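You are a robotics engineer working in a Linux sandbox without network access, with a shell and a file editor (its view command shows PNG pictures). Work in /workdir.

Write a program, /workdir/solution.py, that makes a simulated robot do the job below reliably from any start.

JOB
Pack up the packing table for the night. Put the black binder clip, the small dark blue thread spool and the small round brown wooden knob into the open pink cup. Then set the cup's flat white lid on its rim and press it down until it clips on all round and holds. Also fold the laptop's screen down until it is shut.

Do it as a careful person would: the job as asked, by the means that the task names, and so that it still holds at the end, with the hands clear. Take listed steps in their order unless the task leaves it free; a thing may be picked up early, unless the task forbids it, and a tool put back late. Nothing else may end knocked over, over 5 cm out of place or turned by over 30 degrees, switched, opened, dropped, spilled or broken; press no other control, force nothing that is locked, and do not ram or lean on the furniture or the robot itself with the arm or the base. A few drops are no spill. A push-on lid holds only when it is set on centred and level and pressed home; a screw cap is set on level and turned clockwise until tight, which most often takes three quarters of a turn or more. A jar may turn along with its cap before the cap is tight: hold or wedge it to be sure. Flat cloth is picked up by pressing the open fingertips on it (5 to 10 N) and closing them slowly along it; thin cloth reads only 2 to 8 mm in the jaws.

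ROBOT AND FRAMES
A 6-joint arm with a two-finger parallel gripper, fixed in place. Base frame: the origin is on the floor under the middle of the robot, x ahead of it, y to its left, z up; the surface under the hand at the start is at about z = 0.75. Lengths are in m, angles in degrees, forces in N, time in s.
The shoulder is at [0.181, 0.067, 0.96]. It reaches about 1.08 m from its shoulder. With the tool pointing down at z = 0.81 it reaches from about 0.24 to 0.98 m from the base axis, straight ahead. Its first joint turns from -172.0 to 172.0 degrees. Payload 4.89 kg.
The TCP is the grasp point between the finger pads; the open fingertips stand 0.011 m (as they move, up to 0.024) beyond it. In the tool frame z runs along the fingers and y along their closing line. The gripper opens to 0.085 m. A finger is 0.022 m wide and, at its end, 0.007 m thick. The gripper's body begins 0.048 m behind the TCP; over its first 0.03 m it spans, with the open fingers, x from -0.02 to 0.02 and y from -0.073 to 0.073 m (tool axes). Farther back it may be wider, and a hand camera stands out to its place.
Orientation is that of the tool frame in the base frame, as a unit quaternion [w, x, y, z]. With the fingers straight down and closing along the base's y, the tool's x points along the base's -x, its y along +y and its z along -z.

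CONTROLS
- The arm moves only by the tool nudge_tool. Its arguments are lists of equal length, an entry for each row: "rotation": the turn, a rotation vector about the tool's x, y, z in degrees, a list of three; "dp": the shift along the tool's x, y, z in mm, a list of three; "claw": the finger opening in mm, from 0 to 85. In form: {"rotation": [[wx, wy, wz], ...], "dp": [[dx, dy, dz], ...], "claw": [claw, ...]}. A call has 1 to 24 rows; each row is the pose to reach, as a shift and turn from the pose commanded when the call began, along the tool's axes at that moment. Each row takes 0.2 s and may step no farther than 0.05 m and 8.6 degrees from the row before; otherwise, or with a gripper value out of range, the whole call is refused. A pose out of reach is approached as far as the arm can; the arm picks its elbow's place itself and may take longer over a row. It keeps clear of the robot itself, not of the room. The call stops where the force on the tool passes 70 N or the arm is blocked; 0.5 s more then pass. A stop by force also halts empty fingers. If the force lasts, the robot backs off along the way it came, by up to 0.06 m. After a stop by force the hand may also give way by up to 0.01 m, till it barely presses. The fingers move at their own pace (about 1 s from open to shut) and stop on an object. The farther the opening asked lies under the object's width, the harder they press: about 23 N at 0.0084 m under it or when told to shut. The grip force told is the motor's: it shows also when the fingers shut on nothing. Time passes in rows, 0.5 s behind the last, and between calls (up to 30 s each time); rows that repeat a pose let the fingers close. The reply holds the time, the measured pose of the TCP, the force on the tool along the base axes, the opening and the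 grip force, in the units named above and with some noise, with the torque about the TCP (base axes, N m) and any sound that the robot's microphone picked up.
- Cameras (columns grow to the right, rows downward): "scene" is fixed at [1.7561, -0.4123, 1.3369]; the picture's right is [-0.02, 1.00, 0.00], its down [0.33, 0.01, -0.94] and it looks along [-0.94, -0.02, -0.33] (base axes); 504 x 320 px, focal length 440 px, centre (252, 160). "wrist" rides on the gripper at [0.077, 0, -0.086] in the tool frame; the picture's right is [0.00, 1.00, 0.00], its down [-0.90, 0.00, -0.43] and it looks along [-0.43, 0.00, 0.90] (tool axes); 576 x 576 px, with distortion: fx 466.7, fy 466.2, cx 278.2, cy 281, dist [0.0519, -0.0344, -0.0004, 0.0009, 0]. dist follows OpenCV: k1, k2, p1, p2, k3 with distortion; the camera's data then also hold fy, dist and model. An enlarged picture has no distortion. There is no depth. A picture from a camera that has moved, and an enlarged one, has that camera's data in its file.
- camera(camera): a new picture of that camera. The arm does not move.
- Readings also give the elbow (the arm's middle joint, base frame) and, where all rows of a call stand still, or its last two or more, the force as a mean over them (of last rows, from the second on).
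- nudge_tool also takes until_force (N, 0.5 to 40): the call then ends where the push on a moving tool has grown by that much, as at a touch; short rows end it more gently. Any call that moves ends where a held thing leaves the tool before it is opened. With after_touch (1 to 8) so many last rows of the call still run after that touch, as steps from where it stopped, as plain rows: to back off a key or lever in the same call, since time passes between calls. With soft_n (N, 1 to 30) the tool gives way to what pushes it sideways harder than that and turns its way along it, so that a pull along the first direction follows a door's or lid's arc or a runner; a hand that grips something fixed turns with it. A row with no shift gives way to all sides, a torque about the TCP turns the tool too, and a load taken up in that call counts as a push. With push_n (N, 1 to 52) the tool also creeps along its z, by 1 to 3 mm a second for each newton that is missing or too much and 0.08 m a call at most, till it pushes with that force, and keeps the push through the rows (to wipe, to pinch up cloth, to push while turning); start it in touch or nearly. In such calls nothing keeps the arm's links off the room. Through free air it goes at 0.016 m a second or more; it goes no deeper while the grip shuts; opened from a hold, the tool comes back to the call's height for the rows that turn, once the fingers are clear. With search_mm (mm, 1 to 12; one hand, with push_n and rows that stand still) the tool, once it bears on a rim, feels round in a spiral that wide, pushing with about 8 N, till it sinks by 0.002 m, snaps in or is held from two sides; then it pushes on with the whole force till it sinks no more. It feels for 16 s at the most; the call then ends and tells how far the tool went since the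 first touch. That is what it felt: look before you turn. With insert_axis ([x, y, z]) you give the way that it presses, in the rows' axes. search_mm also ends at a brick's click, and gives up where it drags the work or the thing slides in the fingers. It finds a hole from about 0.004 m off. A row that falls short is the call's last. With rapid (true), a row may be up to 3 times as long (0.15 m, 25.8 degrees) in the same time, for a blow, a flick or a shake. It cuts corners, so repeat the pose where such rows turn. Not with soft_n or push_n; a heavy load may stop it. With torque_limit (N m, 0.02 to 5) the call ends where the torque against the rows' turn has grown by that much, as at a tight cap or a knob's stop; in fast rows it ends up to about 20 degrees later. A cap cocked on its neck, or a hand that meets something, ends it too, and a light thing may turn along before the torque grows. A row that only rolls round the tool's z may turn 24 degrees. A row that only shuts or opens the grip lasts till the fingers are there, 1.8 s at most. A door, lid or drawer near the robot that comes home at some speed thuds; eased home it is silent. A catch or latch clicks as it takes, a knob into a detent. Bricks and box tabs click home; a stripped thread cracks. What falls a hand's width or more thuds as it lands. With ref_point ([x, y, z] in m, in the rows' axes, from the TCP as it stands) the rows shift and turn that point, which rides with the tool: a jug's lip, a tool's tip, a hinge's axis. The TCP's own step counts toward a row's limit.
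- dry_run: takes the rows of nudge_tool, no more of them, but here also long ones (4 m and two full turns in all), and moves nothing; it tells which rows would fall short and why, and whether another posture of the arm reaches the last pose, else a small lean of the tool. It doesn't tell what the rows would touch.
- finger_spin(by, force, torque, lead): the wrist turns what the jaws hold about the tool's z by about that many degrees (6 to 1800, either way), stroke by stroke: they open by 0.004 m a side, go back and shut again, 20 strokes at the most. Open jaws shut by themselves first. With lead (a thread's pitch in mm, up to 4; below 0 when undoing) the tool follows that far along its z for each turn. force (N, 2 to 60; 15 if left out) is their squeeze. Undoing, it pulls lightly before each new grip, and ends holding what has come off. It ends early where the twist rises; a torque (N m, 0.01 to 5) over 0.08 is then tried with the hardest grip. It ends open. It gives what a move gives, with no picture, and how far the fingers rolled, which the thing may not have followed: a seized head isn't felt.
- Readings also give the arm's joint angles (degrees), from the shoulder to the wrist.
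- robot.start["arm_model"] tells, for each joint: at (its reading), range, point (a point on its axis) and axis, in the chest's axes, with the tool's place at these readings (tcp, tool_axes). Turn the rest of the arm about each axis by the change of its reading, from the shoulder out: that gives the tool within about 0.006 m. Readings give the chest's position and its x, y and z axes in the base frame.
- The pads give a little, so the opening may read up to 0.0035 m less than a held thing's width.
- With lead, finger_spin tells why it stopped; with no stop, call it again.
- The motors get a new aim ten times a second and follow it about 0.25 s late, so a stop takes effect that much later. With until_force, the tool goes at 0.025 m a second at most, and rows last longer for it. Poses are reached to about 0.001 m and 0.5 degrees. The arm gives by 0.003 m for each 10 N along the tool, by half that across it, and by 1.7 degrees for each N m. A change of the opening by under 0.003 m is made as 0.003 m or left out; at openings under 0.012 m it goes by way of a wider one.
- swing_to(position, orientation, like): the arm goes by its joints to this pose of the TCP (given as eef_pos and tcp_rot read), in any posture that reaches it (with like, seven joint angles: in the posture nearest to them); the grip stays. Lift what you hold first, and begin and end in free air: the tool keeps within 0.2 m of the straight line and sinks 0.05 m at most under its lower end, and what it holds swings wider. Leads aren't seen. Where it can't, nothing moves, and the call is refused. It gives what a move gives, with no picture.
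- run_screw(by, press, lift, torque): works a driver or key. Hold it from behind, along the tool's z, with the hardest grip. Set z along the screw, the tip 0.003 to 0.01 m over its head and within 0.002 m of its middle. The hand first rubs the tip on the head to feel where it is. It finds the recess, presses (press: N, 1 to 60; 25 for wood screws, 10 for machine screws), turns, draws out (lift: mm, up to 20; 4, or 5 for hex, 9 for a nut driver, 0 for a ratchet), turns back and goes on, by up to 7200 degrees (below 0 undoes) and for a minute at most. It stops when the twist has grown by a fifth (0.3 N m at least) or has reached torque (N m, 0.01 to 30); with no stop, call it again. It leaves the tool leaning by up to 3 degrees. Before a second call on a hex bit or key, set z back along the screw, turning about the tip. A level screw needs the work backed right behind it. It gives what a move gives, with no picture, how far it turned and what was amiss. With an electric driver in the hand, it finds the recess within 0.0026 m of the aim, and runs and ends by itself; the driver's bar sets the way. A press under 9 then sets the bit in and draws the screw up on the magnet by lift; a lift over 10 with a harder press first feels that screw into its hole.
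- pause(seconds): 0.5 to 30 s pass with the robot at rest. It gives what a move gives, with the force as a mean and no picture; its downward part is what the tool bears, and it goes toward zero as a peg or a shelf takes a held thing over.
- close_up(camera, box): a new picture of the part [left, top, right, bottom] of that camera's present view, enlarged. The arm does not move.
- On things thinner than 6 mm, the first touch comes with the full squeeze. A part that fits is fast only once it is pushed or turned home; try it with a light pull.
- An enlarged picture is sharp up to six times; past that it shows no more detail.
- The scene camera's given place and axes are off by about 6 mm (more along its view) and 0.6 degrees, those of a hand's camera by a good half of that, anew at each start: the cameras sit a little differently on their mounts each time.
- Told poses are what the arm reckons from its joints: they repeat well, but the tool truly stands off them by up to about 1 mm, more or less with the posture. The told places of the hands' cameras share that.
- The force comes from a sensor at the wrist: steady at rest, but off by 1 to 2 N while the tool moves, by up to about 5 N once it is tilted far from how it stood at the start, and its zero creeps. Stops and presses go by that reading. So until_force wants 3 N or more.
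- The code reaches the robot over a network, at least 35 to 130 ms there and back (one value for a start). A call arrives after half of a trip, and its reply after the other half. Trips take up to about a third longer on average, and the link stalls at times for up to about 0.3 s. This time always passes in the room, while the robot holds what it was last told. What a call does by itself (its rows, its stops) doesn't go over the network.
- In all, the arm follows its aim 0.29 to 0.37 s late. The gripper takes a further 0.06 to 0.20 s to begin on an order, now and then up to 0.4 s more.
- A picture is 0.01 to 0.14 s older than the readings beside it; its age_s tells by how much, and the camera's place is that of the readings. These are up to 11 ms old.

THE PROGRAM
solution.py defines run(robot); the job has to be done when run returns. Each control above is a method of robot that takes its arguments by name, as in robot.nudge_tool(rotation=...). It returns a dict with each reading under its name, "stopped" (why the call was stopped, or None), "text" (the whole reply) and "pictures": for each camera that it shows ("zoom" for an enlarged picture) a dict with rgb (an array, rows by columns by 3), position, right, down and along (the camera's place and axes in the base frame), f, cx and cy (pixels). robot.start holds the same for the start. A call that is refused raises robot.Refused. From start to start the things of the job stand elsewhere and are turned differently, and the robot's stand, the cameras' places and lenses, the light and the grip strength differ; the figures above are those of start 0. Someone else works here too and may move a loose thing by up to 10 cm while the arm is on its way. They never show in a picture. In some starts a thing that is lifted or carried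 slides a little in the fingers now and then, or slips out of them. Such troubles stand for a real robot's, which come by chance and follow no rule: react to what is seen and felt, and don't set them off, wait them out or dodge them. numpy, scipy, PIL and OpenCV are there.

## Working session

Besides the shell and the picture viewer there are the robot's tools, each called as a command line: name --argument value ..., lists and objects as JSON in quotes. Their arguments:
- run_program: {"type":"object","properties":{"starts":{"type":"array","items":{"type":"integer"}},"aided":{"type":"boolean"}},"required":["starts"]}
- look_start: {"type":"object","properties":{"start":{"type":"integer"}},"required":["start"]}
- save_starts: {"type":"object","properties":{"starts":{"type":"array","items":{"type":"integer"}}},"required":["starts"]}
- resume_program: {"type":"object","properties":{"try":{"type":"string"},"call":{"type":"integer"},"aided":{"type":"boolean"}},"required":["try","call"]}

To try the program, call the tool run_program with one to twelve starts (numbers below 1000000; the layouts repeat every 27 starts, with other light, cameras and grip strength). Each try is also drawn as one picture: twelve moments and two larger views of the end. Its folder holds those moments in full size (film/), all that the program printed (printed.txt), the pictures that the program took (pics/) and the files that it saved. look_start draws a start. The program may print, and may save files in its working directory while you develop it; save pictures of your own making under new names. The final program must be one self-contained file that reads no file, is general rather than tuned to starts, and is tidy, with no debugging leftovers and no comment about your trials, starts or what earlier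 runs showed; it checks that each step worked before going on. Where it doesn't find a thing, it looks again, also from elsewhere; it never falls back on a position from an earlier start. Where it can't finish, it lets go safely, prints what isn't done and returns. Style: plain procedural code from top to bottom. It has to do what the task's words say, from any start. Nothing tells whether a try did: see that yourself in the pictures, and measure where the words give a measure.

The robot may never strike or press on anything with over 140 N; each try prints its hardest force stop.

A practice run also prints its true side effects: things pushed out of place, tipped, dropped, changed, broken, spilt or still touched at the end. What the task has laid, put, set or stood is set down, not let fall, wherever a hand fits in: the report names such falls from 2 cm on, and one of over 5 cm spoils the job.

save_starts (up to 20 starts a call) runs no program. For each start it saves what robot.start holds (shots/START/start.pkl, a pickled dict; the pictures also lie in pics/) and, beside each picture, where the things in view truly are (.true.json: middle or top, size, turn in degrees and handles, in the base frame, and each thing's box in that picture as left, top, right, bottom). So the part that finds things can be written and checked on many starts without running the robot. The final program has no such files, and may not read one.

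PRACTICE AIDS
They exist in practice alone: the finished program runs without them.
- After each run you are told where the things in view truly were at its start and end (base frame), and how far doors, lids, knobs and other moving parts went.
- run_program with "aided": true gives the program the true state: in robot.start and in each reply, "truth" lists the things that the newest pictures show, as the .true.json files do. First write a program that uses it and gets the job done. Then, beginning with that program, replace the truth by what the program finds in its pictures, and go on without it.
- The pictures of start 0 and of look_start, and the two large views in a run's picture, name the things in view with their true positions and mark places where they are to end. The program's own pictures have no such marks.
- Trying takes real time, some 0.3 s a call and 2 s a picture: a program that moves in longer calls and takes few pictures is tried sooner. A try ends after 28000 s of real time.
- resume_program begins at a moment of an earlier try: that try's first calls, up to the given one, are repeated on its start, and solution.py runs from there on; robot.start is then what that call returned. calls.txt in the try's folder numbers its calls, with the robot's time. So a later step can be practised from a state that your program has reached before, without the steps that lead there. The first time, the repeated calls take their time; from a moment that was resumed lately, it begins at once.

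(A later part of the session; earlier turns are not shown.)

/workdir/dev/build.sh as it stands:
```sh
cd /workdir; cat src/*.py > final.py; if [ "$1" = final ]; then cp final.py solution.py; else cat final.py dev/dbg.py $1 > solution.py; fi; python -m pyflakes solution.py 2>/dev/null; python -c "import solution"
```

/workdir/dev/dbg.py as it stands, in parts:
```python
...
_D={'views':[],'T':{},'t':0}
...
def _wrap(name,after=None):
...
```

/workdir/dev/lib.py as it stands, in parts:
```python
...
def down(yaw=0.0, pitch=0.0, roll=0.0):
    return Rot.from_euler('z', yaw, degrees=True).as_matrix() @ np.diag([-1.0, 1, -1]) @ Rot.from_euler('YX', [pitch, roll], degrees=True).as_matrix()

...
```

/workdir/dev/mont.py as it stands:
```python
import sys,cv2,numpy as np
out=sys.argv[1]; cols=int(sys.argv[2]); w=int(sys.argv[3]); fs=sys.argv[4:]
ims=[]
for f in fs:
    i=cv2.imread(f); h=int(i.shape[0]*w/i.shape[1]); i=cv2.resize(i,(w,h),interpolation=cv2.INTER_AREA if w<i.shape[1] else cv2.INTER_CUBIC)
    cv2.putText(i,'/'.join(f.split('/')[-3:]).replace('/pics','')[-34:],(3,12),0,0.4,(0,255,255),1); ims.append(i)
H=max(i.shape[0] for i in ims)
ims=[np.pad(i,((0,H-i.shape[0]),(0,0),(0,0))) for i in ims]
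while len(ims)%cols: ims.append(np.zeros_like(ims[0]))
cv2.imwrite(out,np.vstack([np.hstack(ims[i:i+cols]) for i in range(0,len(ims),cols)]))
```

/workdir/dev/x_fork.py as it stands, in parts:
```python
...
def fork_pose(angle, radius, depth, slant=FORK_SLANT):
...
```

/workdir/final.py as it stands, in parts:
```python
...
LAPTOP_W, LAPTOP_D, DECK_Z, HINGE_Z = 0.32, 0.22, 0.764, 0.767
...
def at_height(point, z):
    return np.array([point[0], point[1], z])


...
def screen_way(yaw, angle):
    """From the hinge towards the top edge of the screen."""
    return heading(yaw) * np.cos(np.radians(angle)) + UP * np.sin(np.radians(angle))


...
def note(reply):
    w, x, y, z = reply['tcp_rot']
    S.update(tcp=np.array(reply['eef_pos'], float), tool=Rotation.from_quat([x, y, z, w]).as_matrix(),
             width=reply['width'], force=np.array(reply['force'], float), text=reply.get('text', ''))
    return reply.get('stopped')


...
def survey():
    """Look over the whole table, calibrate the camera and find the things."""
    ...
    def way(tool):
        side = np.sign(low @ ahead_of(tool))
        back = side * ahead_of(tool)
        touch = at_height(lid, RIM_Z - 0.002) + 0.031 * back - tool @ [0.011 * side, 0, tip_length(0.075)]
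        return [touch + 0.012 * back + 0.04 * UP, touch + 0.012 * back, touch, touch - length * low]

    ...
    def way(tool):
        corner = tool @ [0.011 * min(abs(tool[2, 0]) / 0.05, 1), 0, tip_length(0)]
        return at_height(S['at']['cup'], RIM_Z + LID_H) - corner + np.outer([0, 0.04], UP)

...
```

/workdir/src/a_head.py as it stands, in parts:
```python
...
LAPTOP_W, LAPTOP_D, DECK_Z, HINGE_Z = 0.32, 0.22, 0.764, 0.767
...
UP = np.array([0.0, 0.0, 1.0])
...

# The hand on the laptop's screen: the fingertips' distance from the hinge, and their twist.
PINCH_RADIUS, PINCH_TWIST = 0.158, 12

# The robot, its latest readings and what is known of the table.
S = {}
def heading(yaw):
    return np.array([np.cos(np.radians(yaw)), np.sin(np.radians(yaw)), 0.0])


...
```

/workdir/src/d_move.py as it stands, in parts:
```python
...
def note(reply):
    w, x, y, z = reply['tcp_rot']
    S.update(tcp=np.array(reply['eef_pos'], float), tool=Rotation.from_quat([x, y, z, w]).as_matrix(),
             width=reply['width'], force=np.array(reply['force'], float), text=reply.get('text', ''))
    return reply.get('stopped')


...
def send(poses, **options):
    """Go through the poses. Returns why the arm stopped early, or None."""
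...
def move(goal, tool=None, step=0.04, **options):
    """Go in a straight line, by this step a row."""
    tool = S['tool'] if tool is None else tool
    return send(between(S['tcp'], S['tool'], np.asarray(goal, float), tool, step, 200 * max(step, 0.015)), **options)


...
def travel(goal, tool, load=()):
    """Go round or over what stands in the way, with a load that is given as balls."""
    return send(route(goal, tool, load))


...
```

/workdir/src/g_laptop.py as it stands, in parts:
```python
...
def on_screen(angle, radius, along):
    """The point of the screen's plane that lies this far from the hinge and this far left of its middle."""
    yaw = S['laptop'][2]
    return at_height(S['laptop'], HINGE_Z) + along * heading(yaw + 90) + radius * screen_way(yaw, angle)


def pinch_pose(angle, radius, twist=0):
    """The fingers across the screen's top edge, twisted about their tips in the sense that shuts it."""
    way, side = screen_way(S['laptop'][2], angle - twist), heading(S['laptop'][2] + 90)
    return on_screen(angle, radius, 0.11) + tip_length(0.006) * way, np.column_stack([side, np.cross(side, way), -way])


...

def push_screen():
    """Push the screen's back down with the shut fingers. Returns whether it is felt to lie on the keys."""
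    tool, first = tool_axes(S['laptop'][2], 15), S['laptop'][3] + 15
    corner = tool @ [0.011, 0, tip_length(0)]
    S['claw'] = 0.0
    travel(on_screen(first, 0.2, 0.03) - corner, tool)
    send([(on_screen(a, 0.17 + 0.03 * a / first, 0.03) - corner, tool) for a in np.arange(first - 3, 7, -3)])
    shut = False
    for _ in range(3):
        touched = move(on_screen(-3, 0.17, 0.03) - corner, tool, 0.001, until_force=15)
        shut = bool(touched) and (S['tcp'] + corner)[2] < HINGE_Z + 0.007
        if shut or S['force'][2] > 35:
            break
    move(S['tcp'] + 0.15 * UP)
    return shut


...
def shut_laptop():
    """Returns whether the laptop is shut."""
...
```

```bash
cd /workdir && python - <<'E'
p='src/g_laptop.py'; s=open(p).read()
a=s.index('def pinch_pose'); b=s.index('def push_screen')
s=s[:a]+'''def fork_pose(angle, radius, depth, slant):
    """The open fingers astride the screen's left edge, the upper one behind it, their line at this slant to it."""
    back, inward = screen_way(S['laptop'][2], angle + 90), heading(S['laptop'][2] - 90)
    tool = np.column_stack([back, np.cross(inward, back), inward])
    tool = tool @ Rotation.from_euler('XZ', [FORK_DIP, 90 - slant], degrees=True).as_matrix()
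    return on_screen(angle, radius, LAPTOP_W / 2) + depth * tool[:, 2], tool


def swing_screen():
    """Turn the screen most of the way down. Returns whether its hinge was felt all the way.

    A push on the upright screen would slide the whole laptop, so the fingers turn it like a spanner.
    """
    angle, radius, side = S['laptop'][3], FORK_RADIUS, heading(S['laptop'][2] + 90)
    beside, tool = fork_pose(angle, radius, -0.05, FORK_LOOSE)
    S['claw'] = 85.0
    if travel(beside + 0.13 * UP, tool) or move(beside, tool):
        return False
    engaged = not move(*fork_pose(angle, radius, FORK_DEPTH, FORK_LOOSE), 0.01, until_force=3.5)
    if engaged:
        send([fork_pose(angle, radius, FORK_DEPTH, slant) for slant in (32, 25, 25, 25)])
    force, torque = S['force'], S['torque']
    while engaged and angle > LOW_ANGLE:
        arc = np.linspace(angle, max(angle - 10, LOW_ANGLE), 6)
        stopped = send([fork_pose(a, radius, FORK_DEPTH, FORK_TIGHT) for a in arc])
        engaged, angle = not stopped and (torque - S['torque']) @ side > 0.2, arc[-1]
        # A light push towards the hinge keeps the base on the table.
        push = (S['force'] - force) @ screen_way(S['laptop'][2], angle)
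        radius += np.clip(0.00015 * (push - 6), -0.003, 0.003)
    S['laptop'][3] = angle
    move(*fork_pose(angle, radius, FORK_DEPTH, FORK_LOOSE), 0.01)
    move(*fork_pose(angle, radius, -0.03, FORK_LOOSE), 0.02)
    move(S['tcp'] + 0.13 * UP)
    return engaged


'''+s[b:]
open(p,'w').write(s)
p='src/a_head.py'; s=open(p).read()
s=s.replace("""# The hand on the laptop's screen: the fingertips' distance from the hinge, and their twist.
PINCH_RADIUS, PINCH_TWIST = 0.158, 12
""","""# The hand astride the laptop's screen: its distance from the hinge, its depth over the edge, its dip,
# the fingers' slant to the screen when they are clear of it and when they bear on it, and where it ends.
FORK_RADIUS, FORK_DEPTH, FORK_DIP, FORK_LOOSE, FORK_TIGHT, LOW_ANGLE = 0.16, 0.012, 15, 40, 17.5, 58
""")
open(p,'w').write(s)
p='src/d_move.py'; s=open(p).read()
s=s.replace("""             width=reply['width'], force=np.array(reply['force'], float), text=reply.get('text', ''))""",
"""             force=np.array(reply['force'], float), torque=np.array(reply['ft_torque'], float),
             width=reply['width'], text=reply.get('text', ''))""")
open(p,'w').write(s)
E
cat > /tmp/chk.py <<'E'
import sys; sys.path.insert(0,'/workdir/dev')
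from off import *
S['laptop']=np.array([0.624,-0.422,12.1,128])
new=fork_pose
src=open('/workdir/dev/x_fork.py').read().split('def swing_screen')[0]; exec(src)
for a in (128,60): print(np.abs(new(a,0.16,0.012,18)[1]-fork_pose(a,0.16,0.012,18)[1]).max(), new(a,0.16,0.012,18), fork_pose(a,0.16,0.012,18))
E
python /tmp/chk.py
```

```text
0.9363845541937428 (array([ 0.49, -0.3 ,  0.9 ]), array([[ 0.37,  0.93,  0.05],
       [-0.17,  0.12, -0.98],
       [-0.91,  0.35,  0.2 ]])) (array([ 0.5 , -0.3 ,  0.89]), array([[-0.57,  0.74,  0.36],
       [-0.04,  0.41, -0.91],
       [-0.82, -0.53, -0.2 ]]))
0.9152249070129266 (array([ 0.67, -0.26,  0.91]), array([[-0.66,  0.68,  0.33],
       [-0.39,  0.06, -0.92],
       [-0.64, -0.73,  0.22]])) (array([ 0.67, -0.26,  0.9 ]), array([[-0.97, -0.24,  0.08],
       [-0.13,  0.2 , -0.97],
       [ 0.22, -0.95, -0.22]]))
```

```bash
cd /workdir && sed -i "s/\[FORK_DIP, 90 - slant\]/[-FORK_DIP, slant]/" src/g_laptop.py && python /tmp/chk.py | cut -c1-60 | grep -v '^  ' ; cat src/g_laptop.py
```

```text
3.3306690738754696e-16 (array([ 0.5 , -0.3 ,  0.89]), array(
3.3306690738754696e-16 (array([ 0.67, -0.26,  0.9 ]), array(
# -------------------------------------------------------------- the laptop

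def on_screen(angle, radius, along):
    """The point of the screen's plane that lies this far from the hinge and this far left of its middle."""
    yaw = S['laptop'][2]
    return at_height(S['laptop'], HINGE_Z) + along * heading(yaw + 90) + radius * screen_way(yaw, angle)


def fork_pose(angle, radius, depth, slant):
    """The open fingers astride the screen's left edge, the upper one behind it, their line at this slant to it."""
    back, inward = screen_way(S['laptop'][2], angle + 90), heading(S['laptop'][2] - 90)
    tool = np.column_stack([back, np.cross(inward, back), inward])
    tool = tool @ Rotation.from_euler('XZ', [-FORK_DIP, slant], degrees=True).as_matrix()
    return on_screen(angle, radius, LAPTOP_W / 2) + depth * tool[:, 2], tool


def swing_screen():
    """Turn the screen most of the way down. Returns whether its hinge was felt all the way.

    A push on the upright screen would slide the whole laptop, so the fingers turn it like a spanner.
    """
    angle, radius, side = S['laptop'][3], FORK_RADIUS, heading(S['laptop'][2] + 90)
    beside, tool = fork_pose(angle, radius, -0.05, FORK_LOOSE)
    S['claw'] = 85.0
    if travel(beside + 0.13 * UP, tool) or move(beside, tool):
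        return False
    engaged = not move(*fork_pose(angle, radius, FORK_DEPTH, FORK_LOOSE), 0.01, until_force=3.5)
    if engaged:
        send([fork_pose(angle, radius, FORK_DEPTH, slant) for slant in (32, 25, 25, 25)])
    force, torque = S['force'], S['torque']
    while engaged and angle > LOW_ANGLE:
        arc = np.linspace(angle, max(angle - 10, LOW_ANGLE), 6)
        stopped = send([fork_pose(a, radius, FORK_DEPTH, FORK_TIGHT) for a in arc])
        engaged, angle = not stopped and (torque - S['torque']) @ side > 0.2, arc[-1]
        # A light push towards the hinge keeps the base on the table.
        push = (S['force'] - force) @ screen_way(S['laptop'][2], angle)
        radius += np.clip(0.00015 * (push - 6), -0.003, 0.003)
    S['laptop'][3] = angle
    move(*fork_pose(angle, radius, FORK_DEPTH, FORK_LOOSE), 0.01)
    move(*fork_pose(angle, radius, -0.03, FORK_LOOSE), 0.02)
    move(S['tcp'] + 0.13 * UP)
    return engaged


def push_screen():
    """Push the screen's back down with the shut fingers. Returns whether it is felt to lie on the keys."""
    tool, first = tool_axes(S['laptop'][2], 15), S['laptop'][3] + 15
    corner = tool @ [0.011, 0, tip_length(0)]
    S['claw'] = 0.0
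    travel(on_screen(first, 0.2, 0.03) - corner, tool)
    send([(on_screen(a, 0.17 + 0.03 * a / first, 0.03) - corner, tool) for a in np.arange(first - 3, 7, -3)])
    shut = False
    for _ in range(3):
        touched = move(on_screen(-3, 0.17, 0.03) - corner, tool, 0.001, until_force=15)
        shut = bool(touched) and (S['tcp'] + corner)[2] < HINGE_Z + 0.007
        if shut or S['force'][2] > 35:
            break
    move(S['tcp'] + 0.15 * UP)
    return shut


def find_laptop():
    """Look for the open laptop from above its keys. Returns whether it is seen."""
    x, y, z, yaw, lean = STATIONS[2]
    for dx, dy in ((0, 0), (0.04, 0.08), (0.02, -0.08), (-0.06, 0)):
        laptop = laptop_in(look_from(x + dx, y + dy, z, yaw, lean))
        if laptop is not None:
            S['laptop'] = laptop
            return True
    return False


def shut_laptop():
    """Returns whether the laptop is shut."""
    for _ in range(3):
        if not find_laptop() and (S['laptop'] is None or S['laptop'][3] > 85):
            return False
        if S['laptop'][3] < 85 or swing_screen():
            if push_screen():
                S['laptop'][3] = 0
                return True
    return False
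```

```bash
cd /workdir && python - <<'E'
p='src/g_laptop.py'; s=open(p).read()
s=s.replace("""    force, torque = S['force'], S['torque']
    while engaged and angle > LOW_ANGLE:
        arc = np.linspace(angle, max(angle - 10, LOW_ANGLE), 6)
        stopped = send([fork_pose(a, radius, FORK_DEPTH, FORK_TIGHT) for a in arc])
        engaged, angle = not stopped and (torque - S['torque']) @ side > 0.2, arc[-1]
        # A light push towards the hinge keeps the base on the table.
        push = (S['force'] - force) @ screen_way(S['laptop'][2], angle)
        radius += np.clip(0.00015 * (push - 6), -0.003, 0.003)
""","""    free_force, free_torque = S['force'], S['torque']
    while engaged and angle > LOW_ANGLE:
        arc = np.linspace(angle, max(angle - 10.5, LOW_ANGLE), 6)
        stopped = send([fork_pose(a, radius, FORK_DEPTH, FORK_TIGHT) for a in arc])
        angle, way, force = arc[-1], screen_way(S['laptop'][2], arc[-1]), S['force'] - free_force
        engaged = not stopped and (S['torque'] - free_torque + np.cross(radius * way, force)) @ side < -0.3
        # A light push towards the hinge keeps the base on the table.
        radius += np.clip(0.00015 * (force @ way - 6), -0.003, 0.003)
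""")
s=s.replace("""        if S['laptop'][3] < 85 or swing_screen():
            if push_screen():
                S['laptop'][3] = 0
                return True
""","""        if (S['laptop'][3] <= LOW_ANGLE or swing_screen()) and push_screen():
            S['laptop'][3] = 0
            return True
""")
open(p,'w').write(s)
E
cat > dev/x_lap3.py <<'E'
def _lt(save=None):
    r=S['robot']._r.camera(camera='scene')
    if save: cv2.imwrite(save,r['pictures']['scene']['rgb'][...,::-1])
    return [t for t in r['truth'] if t['name']=='laptop lid'][0]
def _truth(save=None):
    L=_lt(save); o=np.array(L['pivot']); _D.setdefault('o',o)
    return '%.1f %s %.2f'%(L['now'],np.round(1000*(o-_D['o'])).astype(int).tolist(),L['axis'][0])
_send=send
def send(poses,**k):
    r=_send(poses,**k)
    if _D.get('tag')=='swing_screen':
        if len(poses)==4 and np.allclose(poses[-1][1],poses[-2][1]) and not np.allclose(poses[0][1],poses[1][1]): _D['f']=(S['force'],S['torque'])
        elif len(poses)==6 and 'f' in _D:
            f=S['force']-_D['f'][0]; side=heading(S['laptop'][2]+90)
            print('%.1f/%.0f'%((S['torque']-_D['f'][1]+np.cross(S['tcp']-at_height(S['laptop'],HINGE_Z),f))@side,np.linalg.norm(f)),end=' ')
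        elif 'f' in _D: _D['k']=_D.get('k',0)+1; print(_truth('k%d.png'%_D['k']) if _D['k'] in (2,3) else '',end=' ')
    return r
_wrap('push_screen',lambda a,r: print('pushed',r,_truth()))
def _run(robot):
    S.clear()
    S.update(robot=robot, claw=85.0, mount=np.zeros(8), at={}, fallen=set(), laptop=None, room=np.ones((1, 1)), handles_ahead=1)
    note(robot.start)
    S['camera_place'] = S['tool'].T @ (np.array(robot.start['pictures']['wrist']['position']) - S['tcp'])
    survey(); print(np.round(S['laptop'],3),_truth(),_D['o'])
    for n in ('clip','spool'): del S['at'][n]
    print(shut_laptop())
E
sh dev/build.sh dev/x_lap3.py
```

```text
(no output)
```

run_program --starts '[54,57,59,66,67,69]' --aided true

```text
start 54: the program ran to its end; ended at 104 s after 51 calls; force stops 0; side effects: none; picture: runs/044_start54/film.png
truly, at the start (base frame, m): binder clip middle [0.376, -0.229, 0.758], turned -110.0 degrees; dessert cup middle [0.513, -0.846, 0.785], turned 92.0 degrees; thread spool middle [0.485, -0.159, 0.765], turned 65.0 degrees; drawer knob middle [0.52, -0.728, 0.762], turned 84.0 degrees; laptop lid middle [0.557, -0.437, 0.853], turned to 128.0 degrees (shut 0.0, open 135.0); lid middle [0.42, -0.68, 0.755], turned 180.0 degrees
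truly, at the end (base frame, m): binder clip middle [0.376, -0.229, 0.758], turned -110.0 degrees; dessert cup middle [0.513, -0.846, 0.785], turned 92.0 degrees; thread spool middle [0.485, -0.159, 0.765], turned 65.0 degrees; drawer knob middle [0.52, -0.728, 0.762], turned 84.0 degrees; laptop lid middle [0.73, -0.398, 0.768], turned to -0.0 degrees (shut 0.0, open 135.0); laptop middle [0.728, -0.398, 0.757], turned 102.0 degrees; tag punch lever middle [0.879, -0.07, 0.886], turned to -0.0 degrees (shut 0.0, open 48.0); swing tag middle [0.65, -0.14, 0.75], turned -85.0 degrees; tag punch middle [0.885, -0.07, 0.779], turned -90.0 degrees; swing tag middle [0.65, -0.078, 0.75], turned -91.0 degrees; paper cup middle [0.86, -0.73, 0.798], turned -180.0 degrees; swing tag middle [0.65, -0.016, 0.75], turned -92.0 degrees; crumpled tissue middle [0.672, -0.735, 0.77], turned -160.0 degrees
truly, parts that move: laptop lid turns from 0 (shut) to 135 (open) degrees: 128 at the start, -0 to 128 on the way, -0 at the end; tag punch lever turns from 0 (shut) to 48 (open) degrees: -0 at the start, -0 to -0 on the way, -0 at the end
found clip:15 spool:1 knob:1 cup:1 lid:2 True
[  0.625  -0.422  12.069 127.41 ] 128.0 [0, 0, 0] 0.21 [ 0.624 -0.422  0.767]
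-2.0/5 -1.7/10 -1.7/14 -1.8/14 -1.7/10 -1.7/8 -1.8/3  56.9 [-1, 1, 0] 0.21 56.9 [-1, 1, 0] 0.21   42 swing_screen True [2, 7, -77] w 0.0853
pushed True -0.0 [-1, 1, 0] 0.21
True
t 103.5 cpu 10 calls 47 pics 9

start 57: the program ran to its end; ended at 102 s after 51 calls; force stops 0; side effects: none; picture: runs/044_start57/film.png
truly, at the start (base frame, m): binder clip middle [0.334, -0.012, 0.758], turned 109.0 degrees; dessert cup middle [0.554, -0.788, 0.785], turned 178.0 degrees; thread spool middle [0.451, -0.464, 0.765], turned -95.0 degrees; drawer knob middle [0.407, -0.875, 0.762], turned 166.0 degrees; laptop lid middle [0.557, -0.437, 0.853], turned to 128.0 degrees (shut 0.0, open 135.0)
truly, at the end (base frame, m): dessert cup middle [0.554, -0.788, 0.785], turned 178.0 degrees; thread spool middle [0.451, -0.464, 0.765], turned -95.0 degrees; drawer knob middle [0.407, -0.875, 0.762], turned 166.0 degrees; laptop lid middle [0.731, -0.397, 0.768], turned to -0.0 degrees (shut 0.0, open 135.0); laptop middle [0.729, -0.398, 0.757], turned 102.0 degrees; tag punch lever middle [0.879, -0.07, 0.886], turned to -0.0 degrees (shut 0.0, open 48.0); tag punch middle [0.885, -0.07, 0.779], turned -90.0 degrees; paper cup middle [0.86, -0.73, 0.798], turned 180.0 degrees; crumpled tissue middle [0.672, -0.735, 0.77], turned -160.0 degrees
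truly, parts that move: laptop lid turns from 0 (shut) to 135 (open) degrees: 128 at the start, -0 to 128 on the way, -0 at the end; snap press lever turns from 0 (shut) to 55 (open) degrees: -0 at the start, -0 to -0 on the way, -0 at the end; tag punch lever turns from 0 (shut) to 48 (open) degrees: -0 at the start, -0 to -0 on the way, -0 at the end; snap press ram slides from 0 (shut) to 60 (open) mm: -0 at the start, -0 to -0 on the way, -0 at the end
found clip:14 spool:1 knob:1 cup:2 lid:4 True
[  0.623  -0.424  12.005 127.268] 128.0 [0, 0, 0] 0.21 [ 0.624 -0.423  0.767]
-2.1/5 -2.1/9 -1.9/12 -2.0/22 -2.0/19 -1.8/10 -2.0/4  57.0 [-1, 3, 0] 0.21 57.0 [-1, 3, 0] 0.21   42 swing_screen True [3, 7, -77] w 0.0852
pushed True -0.0 [0, 3, 0] 0.21
True
t 102.3 cpu 10 calls 47 pics 9

start 59: the program ran to its end; ended at 106 s after 51 calls; force stops 0; side effects: none; picture: runs/044_start59/film.png
truly, at the start (base frame, m): binder clip middle [0.586, -0.116, 0.758], turned 108.0 degrees; dessert cup middle [0.462, -0.759, 0.785], turned 164.0 degrees; thread spool middle [0.436, -0.421, 0.765], turned 84.0 degrees; drawer knob middle [0.352, -0.624, 0.762], turned 171.0 degrees; laptop lid middle [0.607, -0.387, 0.853], turned to 128.0 degrees (shut 0.0, open 135.0)
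truly, at the end (base frame, m): binder clip middle [0.586, -0.116, 0.758], turned 108.0 degrees; dessert cup middle [0.462, -0.759, 0.785], turned 164.0 degrees; thread spool middle [0.436, -0.421, 0.765], turned 84.0 degrees; drawer knob middle [0.352, -0.624, 0.762], turned 171.0 degrees; laptop lid middle [0.782, -0.347, 0.768], turned to -0.0 degrees (shut 0.0, open 135.0); laptop middle [0.78, -0.348, 0.757], turned 102.0 degrees; tag punch lever middle [0.929, -0.02, 0.886], turned to -0.0 degrees (shut 0.0, open 48.0); swing tag middle [0.7, -0.09, 0.75], turned -85.0 degrees; tag punch middle [0.935, -0.02, 0.779], turned -90.0 degrees; swing tag middle [0.7, -0.028, 0.75], turned -91.0 degrees; paper cup middle [0.91, -0.68, 0.798], turned -180.0 degrees; swing tag middle [0.7, 0.034, 0.75], turned -92.0 degrees; crumpled tissue middle [0.722, -0.685, 0.77], turned -160.0 degrees
truly, parts that move: laptop lid turns from 0 (shut) to 135 (open) degrees: 128 at the start, -0 to 128 on the way, -0 at the end; tag punch lever turns from 0 (shut) to 48 (open) degrees: -0 at the start, -0 to -0 on the way, -0 at the end; snap press ram slides from 0 (shut) to 60 (open) mm: -0 at the start, -0 to -0 on the way, -0 at the end; snap press lever turns from 0 (shut) to 55 (open) degrees: -0 at the start, -0 to -0 on the way, -0 at the end
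found clip:17 spool:3 knob:2 cup:1 lid:3 True
[  0.676  -0.375  12.152 127.84 ] 128.0 [0, 0, 0] 0.21 [ 0.674 -0.372  0.767]
-2.1/5 -2.0/9 -2.0/15 -1.8/20 -1.8/16 -1.8/8 -1.7/4  57.0 [0, 2, 0] 0.21 57.0 [0, 2, 0] 0.21   42 swing_screen True [3, 7, -77] w 0.0851
pushed True -0.0 [1, 2, 0] 0.21
True
t 105.7 cpu 11 calls 47 pics 9

start 66: the program ran to its end; ended at 102 s after 51 calls; force stops 0; side effects: none; picture: runs/044_start66/film.png
truly, at the start (base frame, m): binder clip middle [0.411, -0.094, 0.758], turned 87.0 degrees; dessert cup middle [0.396, -0.89, 0.785], turned -148.0 degrees; thread spool middle [0.533, -0.146, 0.765], turned -115.0 degrees; laptop lid middle [0.507, -0.487, 0.853], turned to 128.0 degrees (shut 0.0, open 135.0); tag punch lever middle [0.829, -0.12, 0.886], turned to -0.0 degrees (shut 0.0, open 48.0); snap press ram middle [0.78, 0.07, 0.888], slid to -0.0 (shut 0.0, open 0.06); swing tag middle [0.6, -0.128, 0.75], turned -91.0 degrees; swing tag middle [0.6, -0.19, 0.75], turned -85.0 degrees; swing tag middle [0.6, -0.066, 0.75], turned -92.0 degrees; snap stud middle [0.613, 0.043, 0.755], turned 180.0 degrees
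truly, at the end (base frame, m): binder clip middle [0.411, -0.094, 0.758], turned 87.0 degrees; dessert cup middle [0.396, -0.89, 0.785], turned -148.0 degrees; thread spool middle [0.533, -0.146, 0.765], turned -115.0 degrees; laptop lid middle [0.679, -0.447, 0.768], turned to -0.0 degrees (shut 0.0, open 135.0); laptop middle [0.677, -0.448, 0.757], turned 103.0 degrees; tag punch lever middle [0.829, -0.12, 0.886], turned to -0.0 degrees (shut 0.0, open 48.0); swing tag middle [0.6, -0.19, 0.75], turned -85.0 degrees; tag punch middle [0.835, -0.12, 0.779], turned -90.0 degrees; swing tag middle [0.6, -0.128, 0.75], turned -91.0 degrees; paper cup middle [0.81, -0.78, 0.798], turned 180.0 degrees; swing tag middle [0.6, -0.066, 0.75], turned -92.0 degrees; crumpled tissue middle [0.622, -0.785, 0.77], turned -160.0 degrees
truly, parts that move: laptop lid turns from 0 (shut) to 135 (open) degrees: 128 at the start, -0 to 128 on the way, -0 at the end; tag punch lever turns from 0 (shut) to 48 (open) degrees: -0 at the start, -0 to -0 on the way, -0 at the end; snap press ram slides from 0 (shut) to 60 (open) mm: -0 at the start, -0 to -0 on the way, -0 at the end
found clip:16 spool:1 knob:2 cup:1 lid:1 True
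[  0.575  -0.472  12.046 127.262] 128.0 [0, 0, 0] 0.21 [ 0.574 -0.473  0.767]
-1.7/6 -1.6/4 -1.6/15 -1.7/21 -1.2/14 -0.9/6 -1.3/5  56.8 [-2, 2, 0] 0.22 56.8 [-2, 2, 0] 0.22   42 swing_screen True [2, 7, -77] w 0.0851
pushed True -0.0 [-2, 2, 0] 0.22
True
t 102.0 cpu 10 calls 47 pics 9

start 67: the program ran to its end; ended at 103 s after 51 calls; force stops 0; side effects: none; picture: runs/044_start67/film.png
truly, at the start (base frame, m): dessert cup middle [0.548, -0.83, 0.785], turned -63.0 degrees; thread spool middle [0.56, -0.178, 0.765], turned 123.0 degrees; drawer knob middle [0.392, -0.805, 0.762], turned 9.0 degrees; laptop lid middle [0.607, -0.437, 0.853], turned to 128.0 degrees (shut 0.0, open 135.0)
truly, at the end (base frame, m): dessert cup middle [0.548, -0.83, 0.785], turned -63.0 degrees; thread spool middle [0.56, -0.178, 0.765], turned 123.0 degrees; drawer knob middle [0.392, -0.805, 0.762], turned 9.0 degrees; laptop lid middle [0.781, -0.399, 0.768], turned to -0.0 degrees (shut 0.0, open 135.0); laptop middle [0.779, -0.399, 0.757], turned 102.0 degrees; tag punch lever middle [0.929, -0.07, 0.886], turned to -0.0 degrees (shut 0.0, open 48.0); swing tag middle [0.7, -0.14, 0.75], turned -85.0 degrees; tag punch middle [0.935, -0.07, 0.779], turned -90.0 degrees; swing tag middle [0.7, -0.078, 0.75], turned -91.0 degrees; paper cup middle [0.91, -0.73, 0.798], turned 180.0 degrees; swing tag middle [0.7, -0.016, 0.75], turned -92.0 degrees; crumpled tissue middle [0.722, -0.735, 0.77], turned -160.0 degrees
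truly, parts that move: laptop lid turns from 0 (shut) to 135 (open) degrees: 128 at the start, -0 to 128 on the way, -0 at the end; tag punch lever turns from 0 (shut) to 48 (open) degrees: -0 at the start, -0 to -0 on the way, -0 at the end; snap press ram slides from 0 (shut) to 60 (open) mm: -0 at the start, -0 to -0 on the way, -0 at the end; snap press lever turns from 0 (shut) to 55 (open) degrees: -0 at the start, -0 to -0 on the way, -0 at the end
found clip:14 spool:2 knob:2 cup:3 lid:3 True
[  0.673  -0.424  11.808 127.537] 128.0 [0, 0, 0] 0.21 [ 0.674 -0.423  0.767]
-1.4/4 -1.4/5 -1.4/10 -1.3/17 -1.3/15 -1.2/8 -1.0/4  56.8 [-1, 1, 0] 0.21 56.8 [-1, 1, 0] 0.21   42 swing_screen True [2, 7, -77] w 0.0851
pushed True -0.0 [-1, 1, 0] 0.21
True
t 103.2 cpu 11 calls 47 pics 9

start 69: the program ran to its end; ended at 102 s after 51 calls; force stops 0; side effects: none; picture: runs/044_start69/film.png
truly, at the start (base frame, m): binder clip middle [0.387, 0.045, 0.758], turned -145.0 degrees; dessert cup middle [0.435, -0.757, 0.785], turned -81.0 degrees; thread spool middle [0.509, -0.037, 0.765], turned 164.0 degrees; drawer knob middle [0.255, -0.796, 0.762], turned 0.0 degrees; laptop lid middle [0.507, -0.387, 0.853], turned to 128.0 degrees (shut 0.0, open 135.0)
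truly, at the end (base frame, m): binder clip middle [0.387, 0.045, 0.758], turned -145.0 degrees; dessert cup middle [0.435, -0.757, 0.785], turned -81.0 degrees; thread spool middle [0.509, -0.037, 0.765], turned 164.0 degrees; drawer knob middle [0.255, -0.796, 0.762], turned 0.0 degrees; laptop lid middle [0.681, -0.349, 0.768], turned to -0.0 degrees (shut 0.0, open 135.0); laptop middle [0.679, -0.349, 0.757], turned 102.0 degrees; tag punch lever middle [0.829, -0.02, 0.886], turned to -0.0 degrees (shut 0.0, open 48.0); swing tag middle [0.6, -0.09, 0.75], turned -85.0 degrees; tag punch middle [0.835, -0.02, 0.779], turned -90.0 degrees; swing tag middle [0.6, -0.028, 0.75], turned -91.0 degrees; paper cup middle [0.81, -0.68, 0.798], turned 180.0 degrees; swing tag middle [0.6, 0.034, 0.75], turned -92.0 degrees; crumpled tissue middle [0.622, -0.685, 0.77], turned -160.0 degrees
truly, parts that move: laptop lid turns from 0 (shut) to 135 (open) degrees: 128 at the start, -0 to 128 on the way, -0 at the end; tag punch lever turns from 0 (shut) to 48 (open) degrees: -0 at the start, -0 to -0 on the way, -0 at the end
found clip:17 spool:2 knob:4 cup:3 lid:5 True
[  0.571  -0.373  11.462 126.748] 128.0 [0, 0, 0] 0.21 [ 0.574 -0.373  0.767]
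-1.3/3 -1.6/14 -1.4/28 -1.5/35 -1.1/22 -1.3/3 -1.4/4  57.3 [-1, 1, 0] 0.21 57.3 [-1, 1, 0] 0.21   42 swing_screen True [2, 7, -77] w 0.0852
pushed True -0.0 [-1, 1, 0] 0.21
True
t 102.1 cpu 10 calls 47 pics 9
```

```bash
cd /workdir && sed -i 's/arc = np.linspace(angle, max(angle - 10.5, LOW_ANGLE), 6)/arc = np.linspace(angle, max(angle - 7.2, LOW_ANGLE), 4)/; s/radius += np.clip(0.00015 \* (force @ way - 6), -0.003, 0.003)/radius += np.clip(0.00015 * (force @ way - 6), -0.005, 0.005)/' src/g_laptop.py && python dev/mont.py /tmp/m.png 2 640 runs/044_start69/k2.png runs/044_start69/k3.png runs/044_start67/k2.png runs/044_start67/k3.png
```

```text
(no output)
```

View /tmp/m.png

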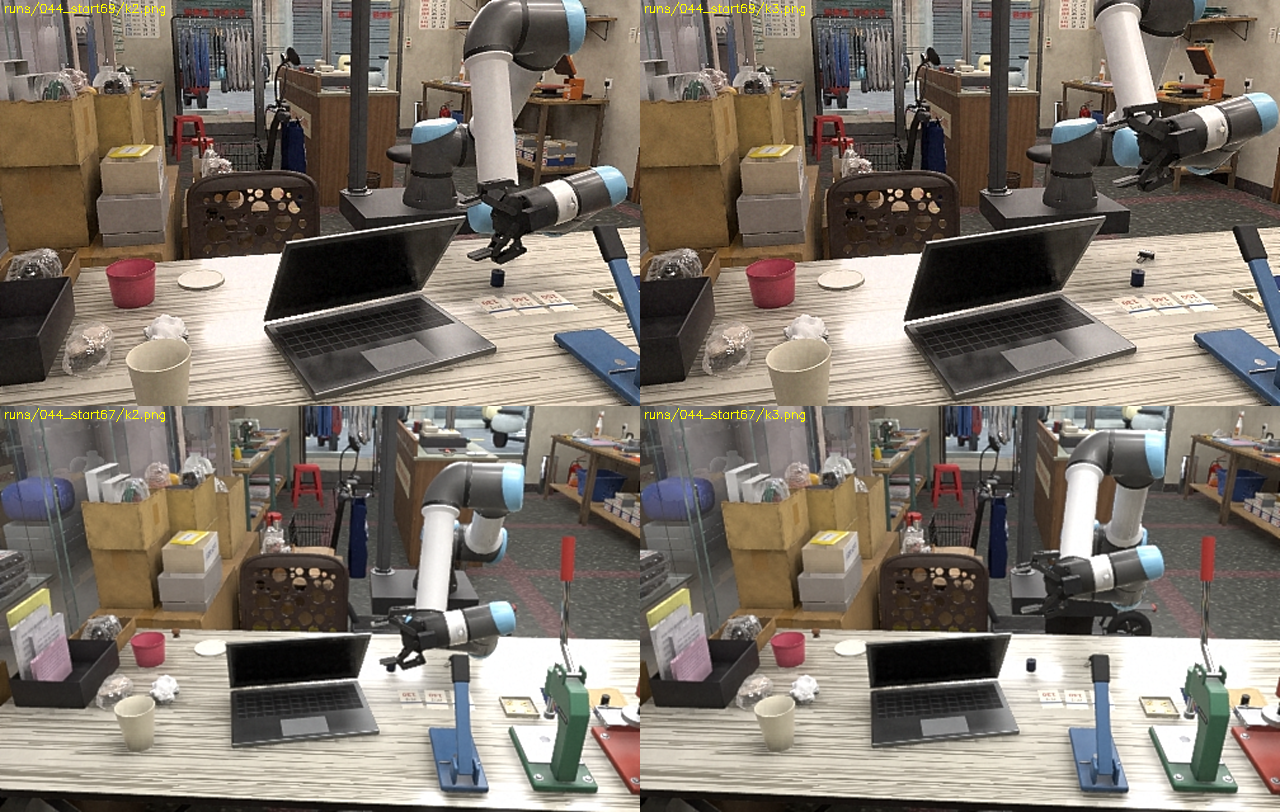

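```bash
cd /workdir && sh dev/build.sh
```

```text
(no output)
```

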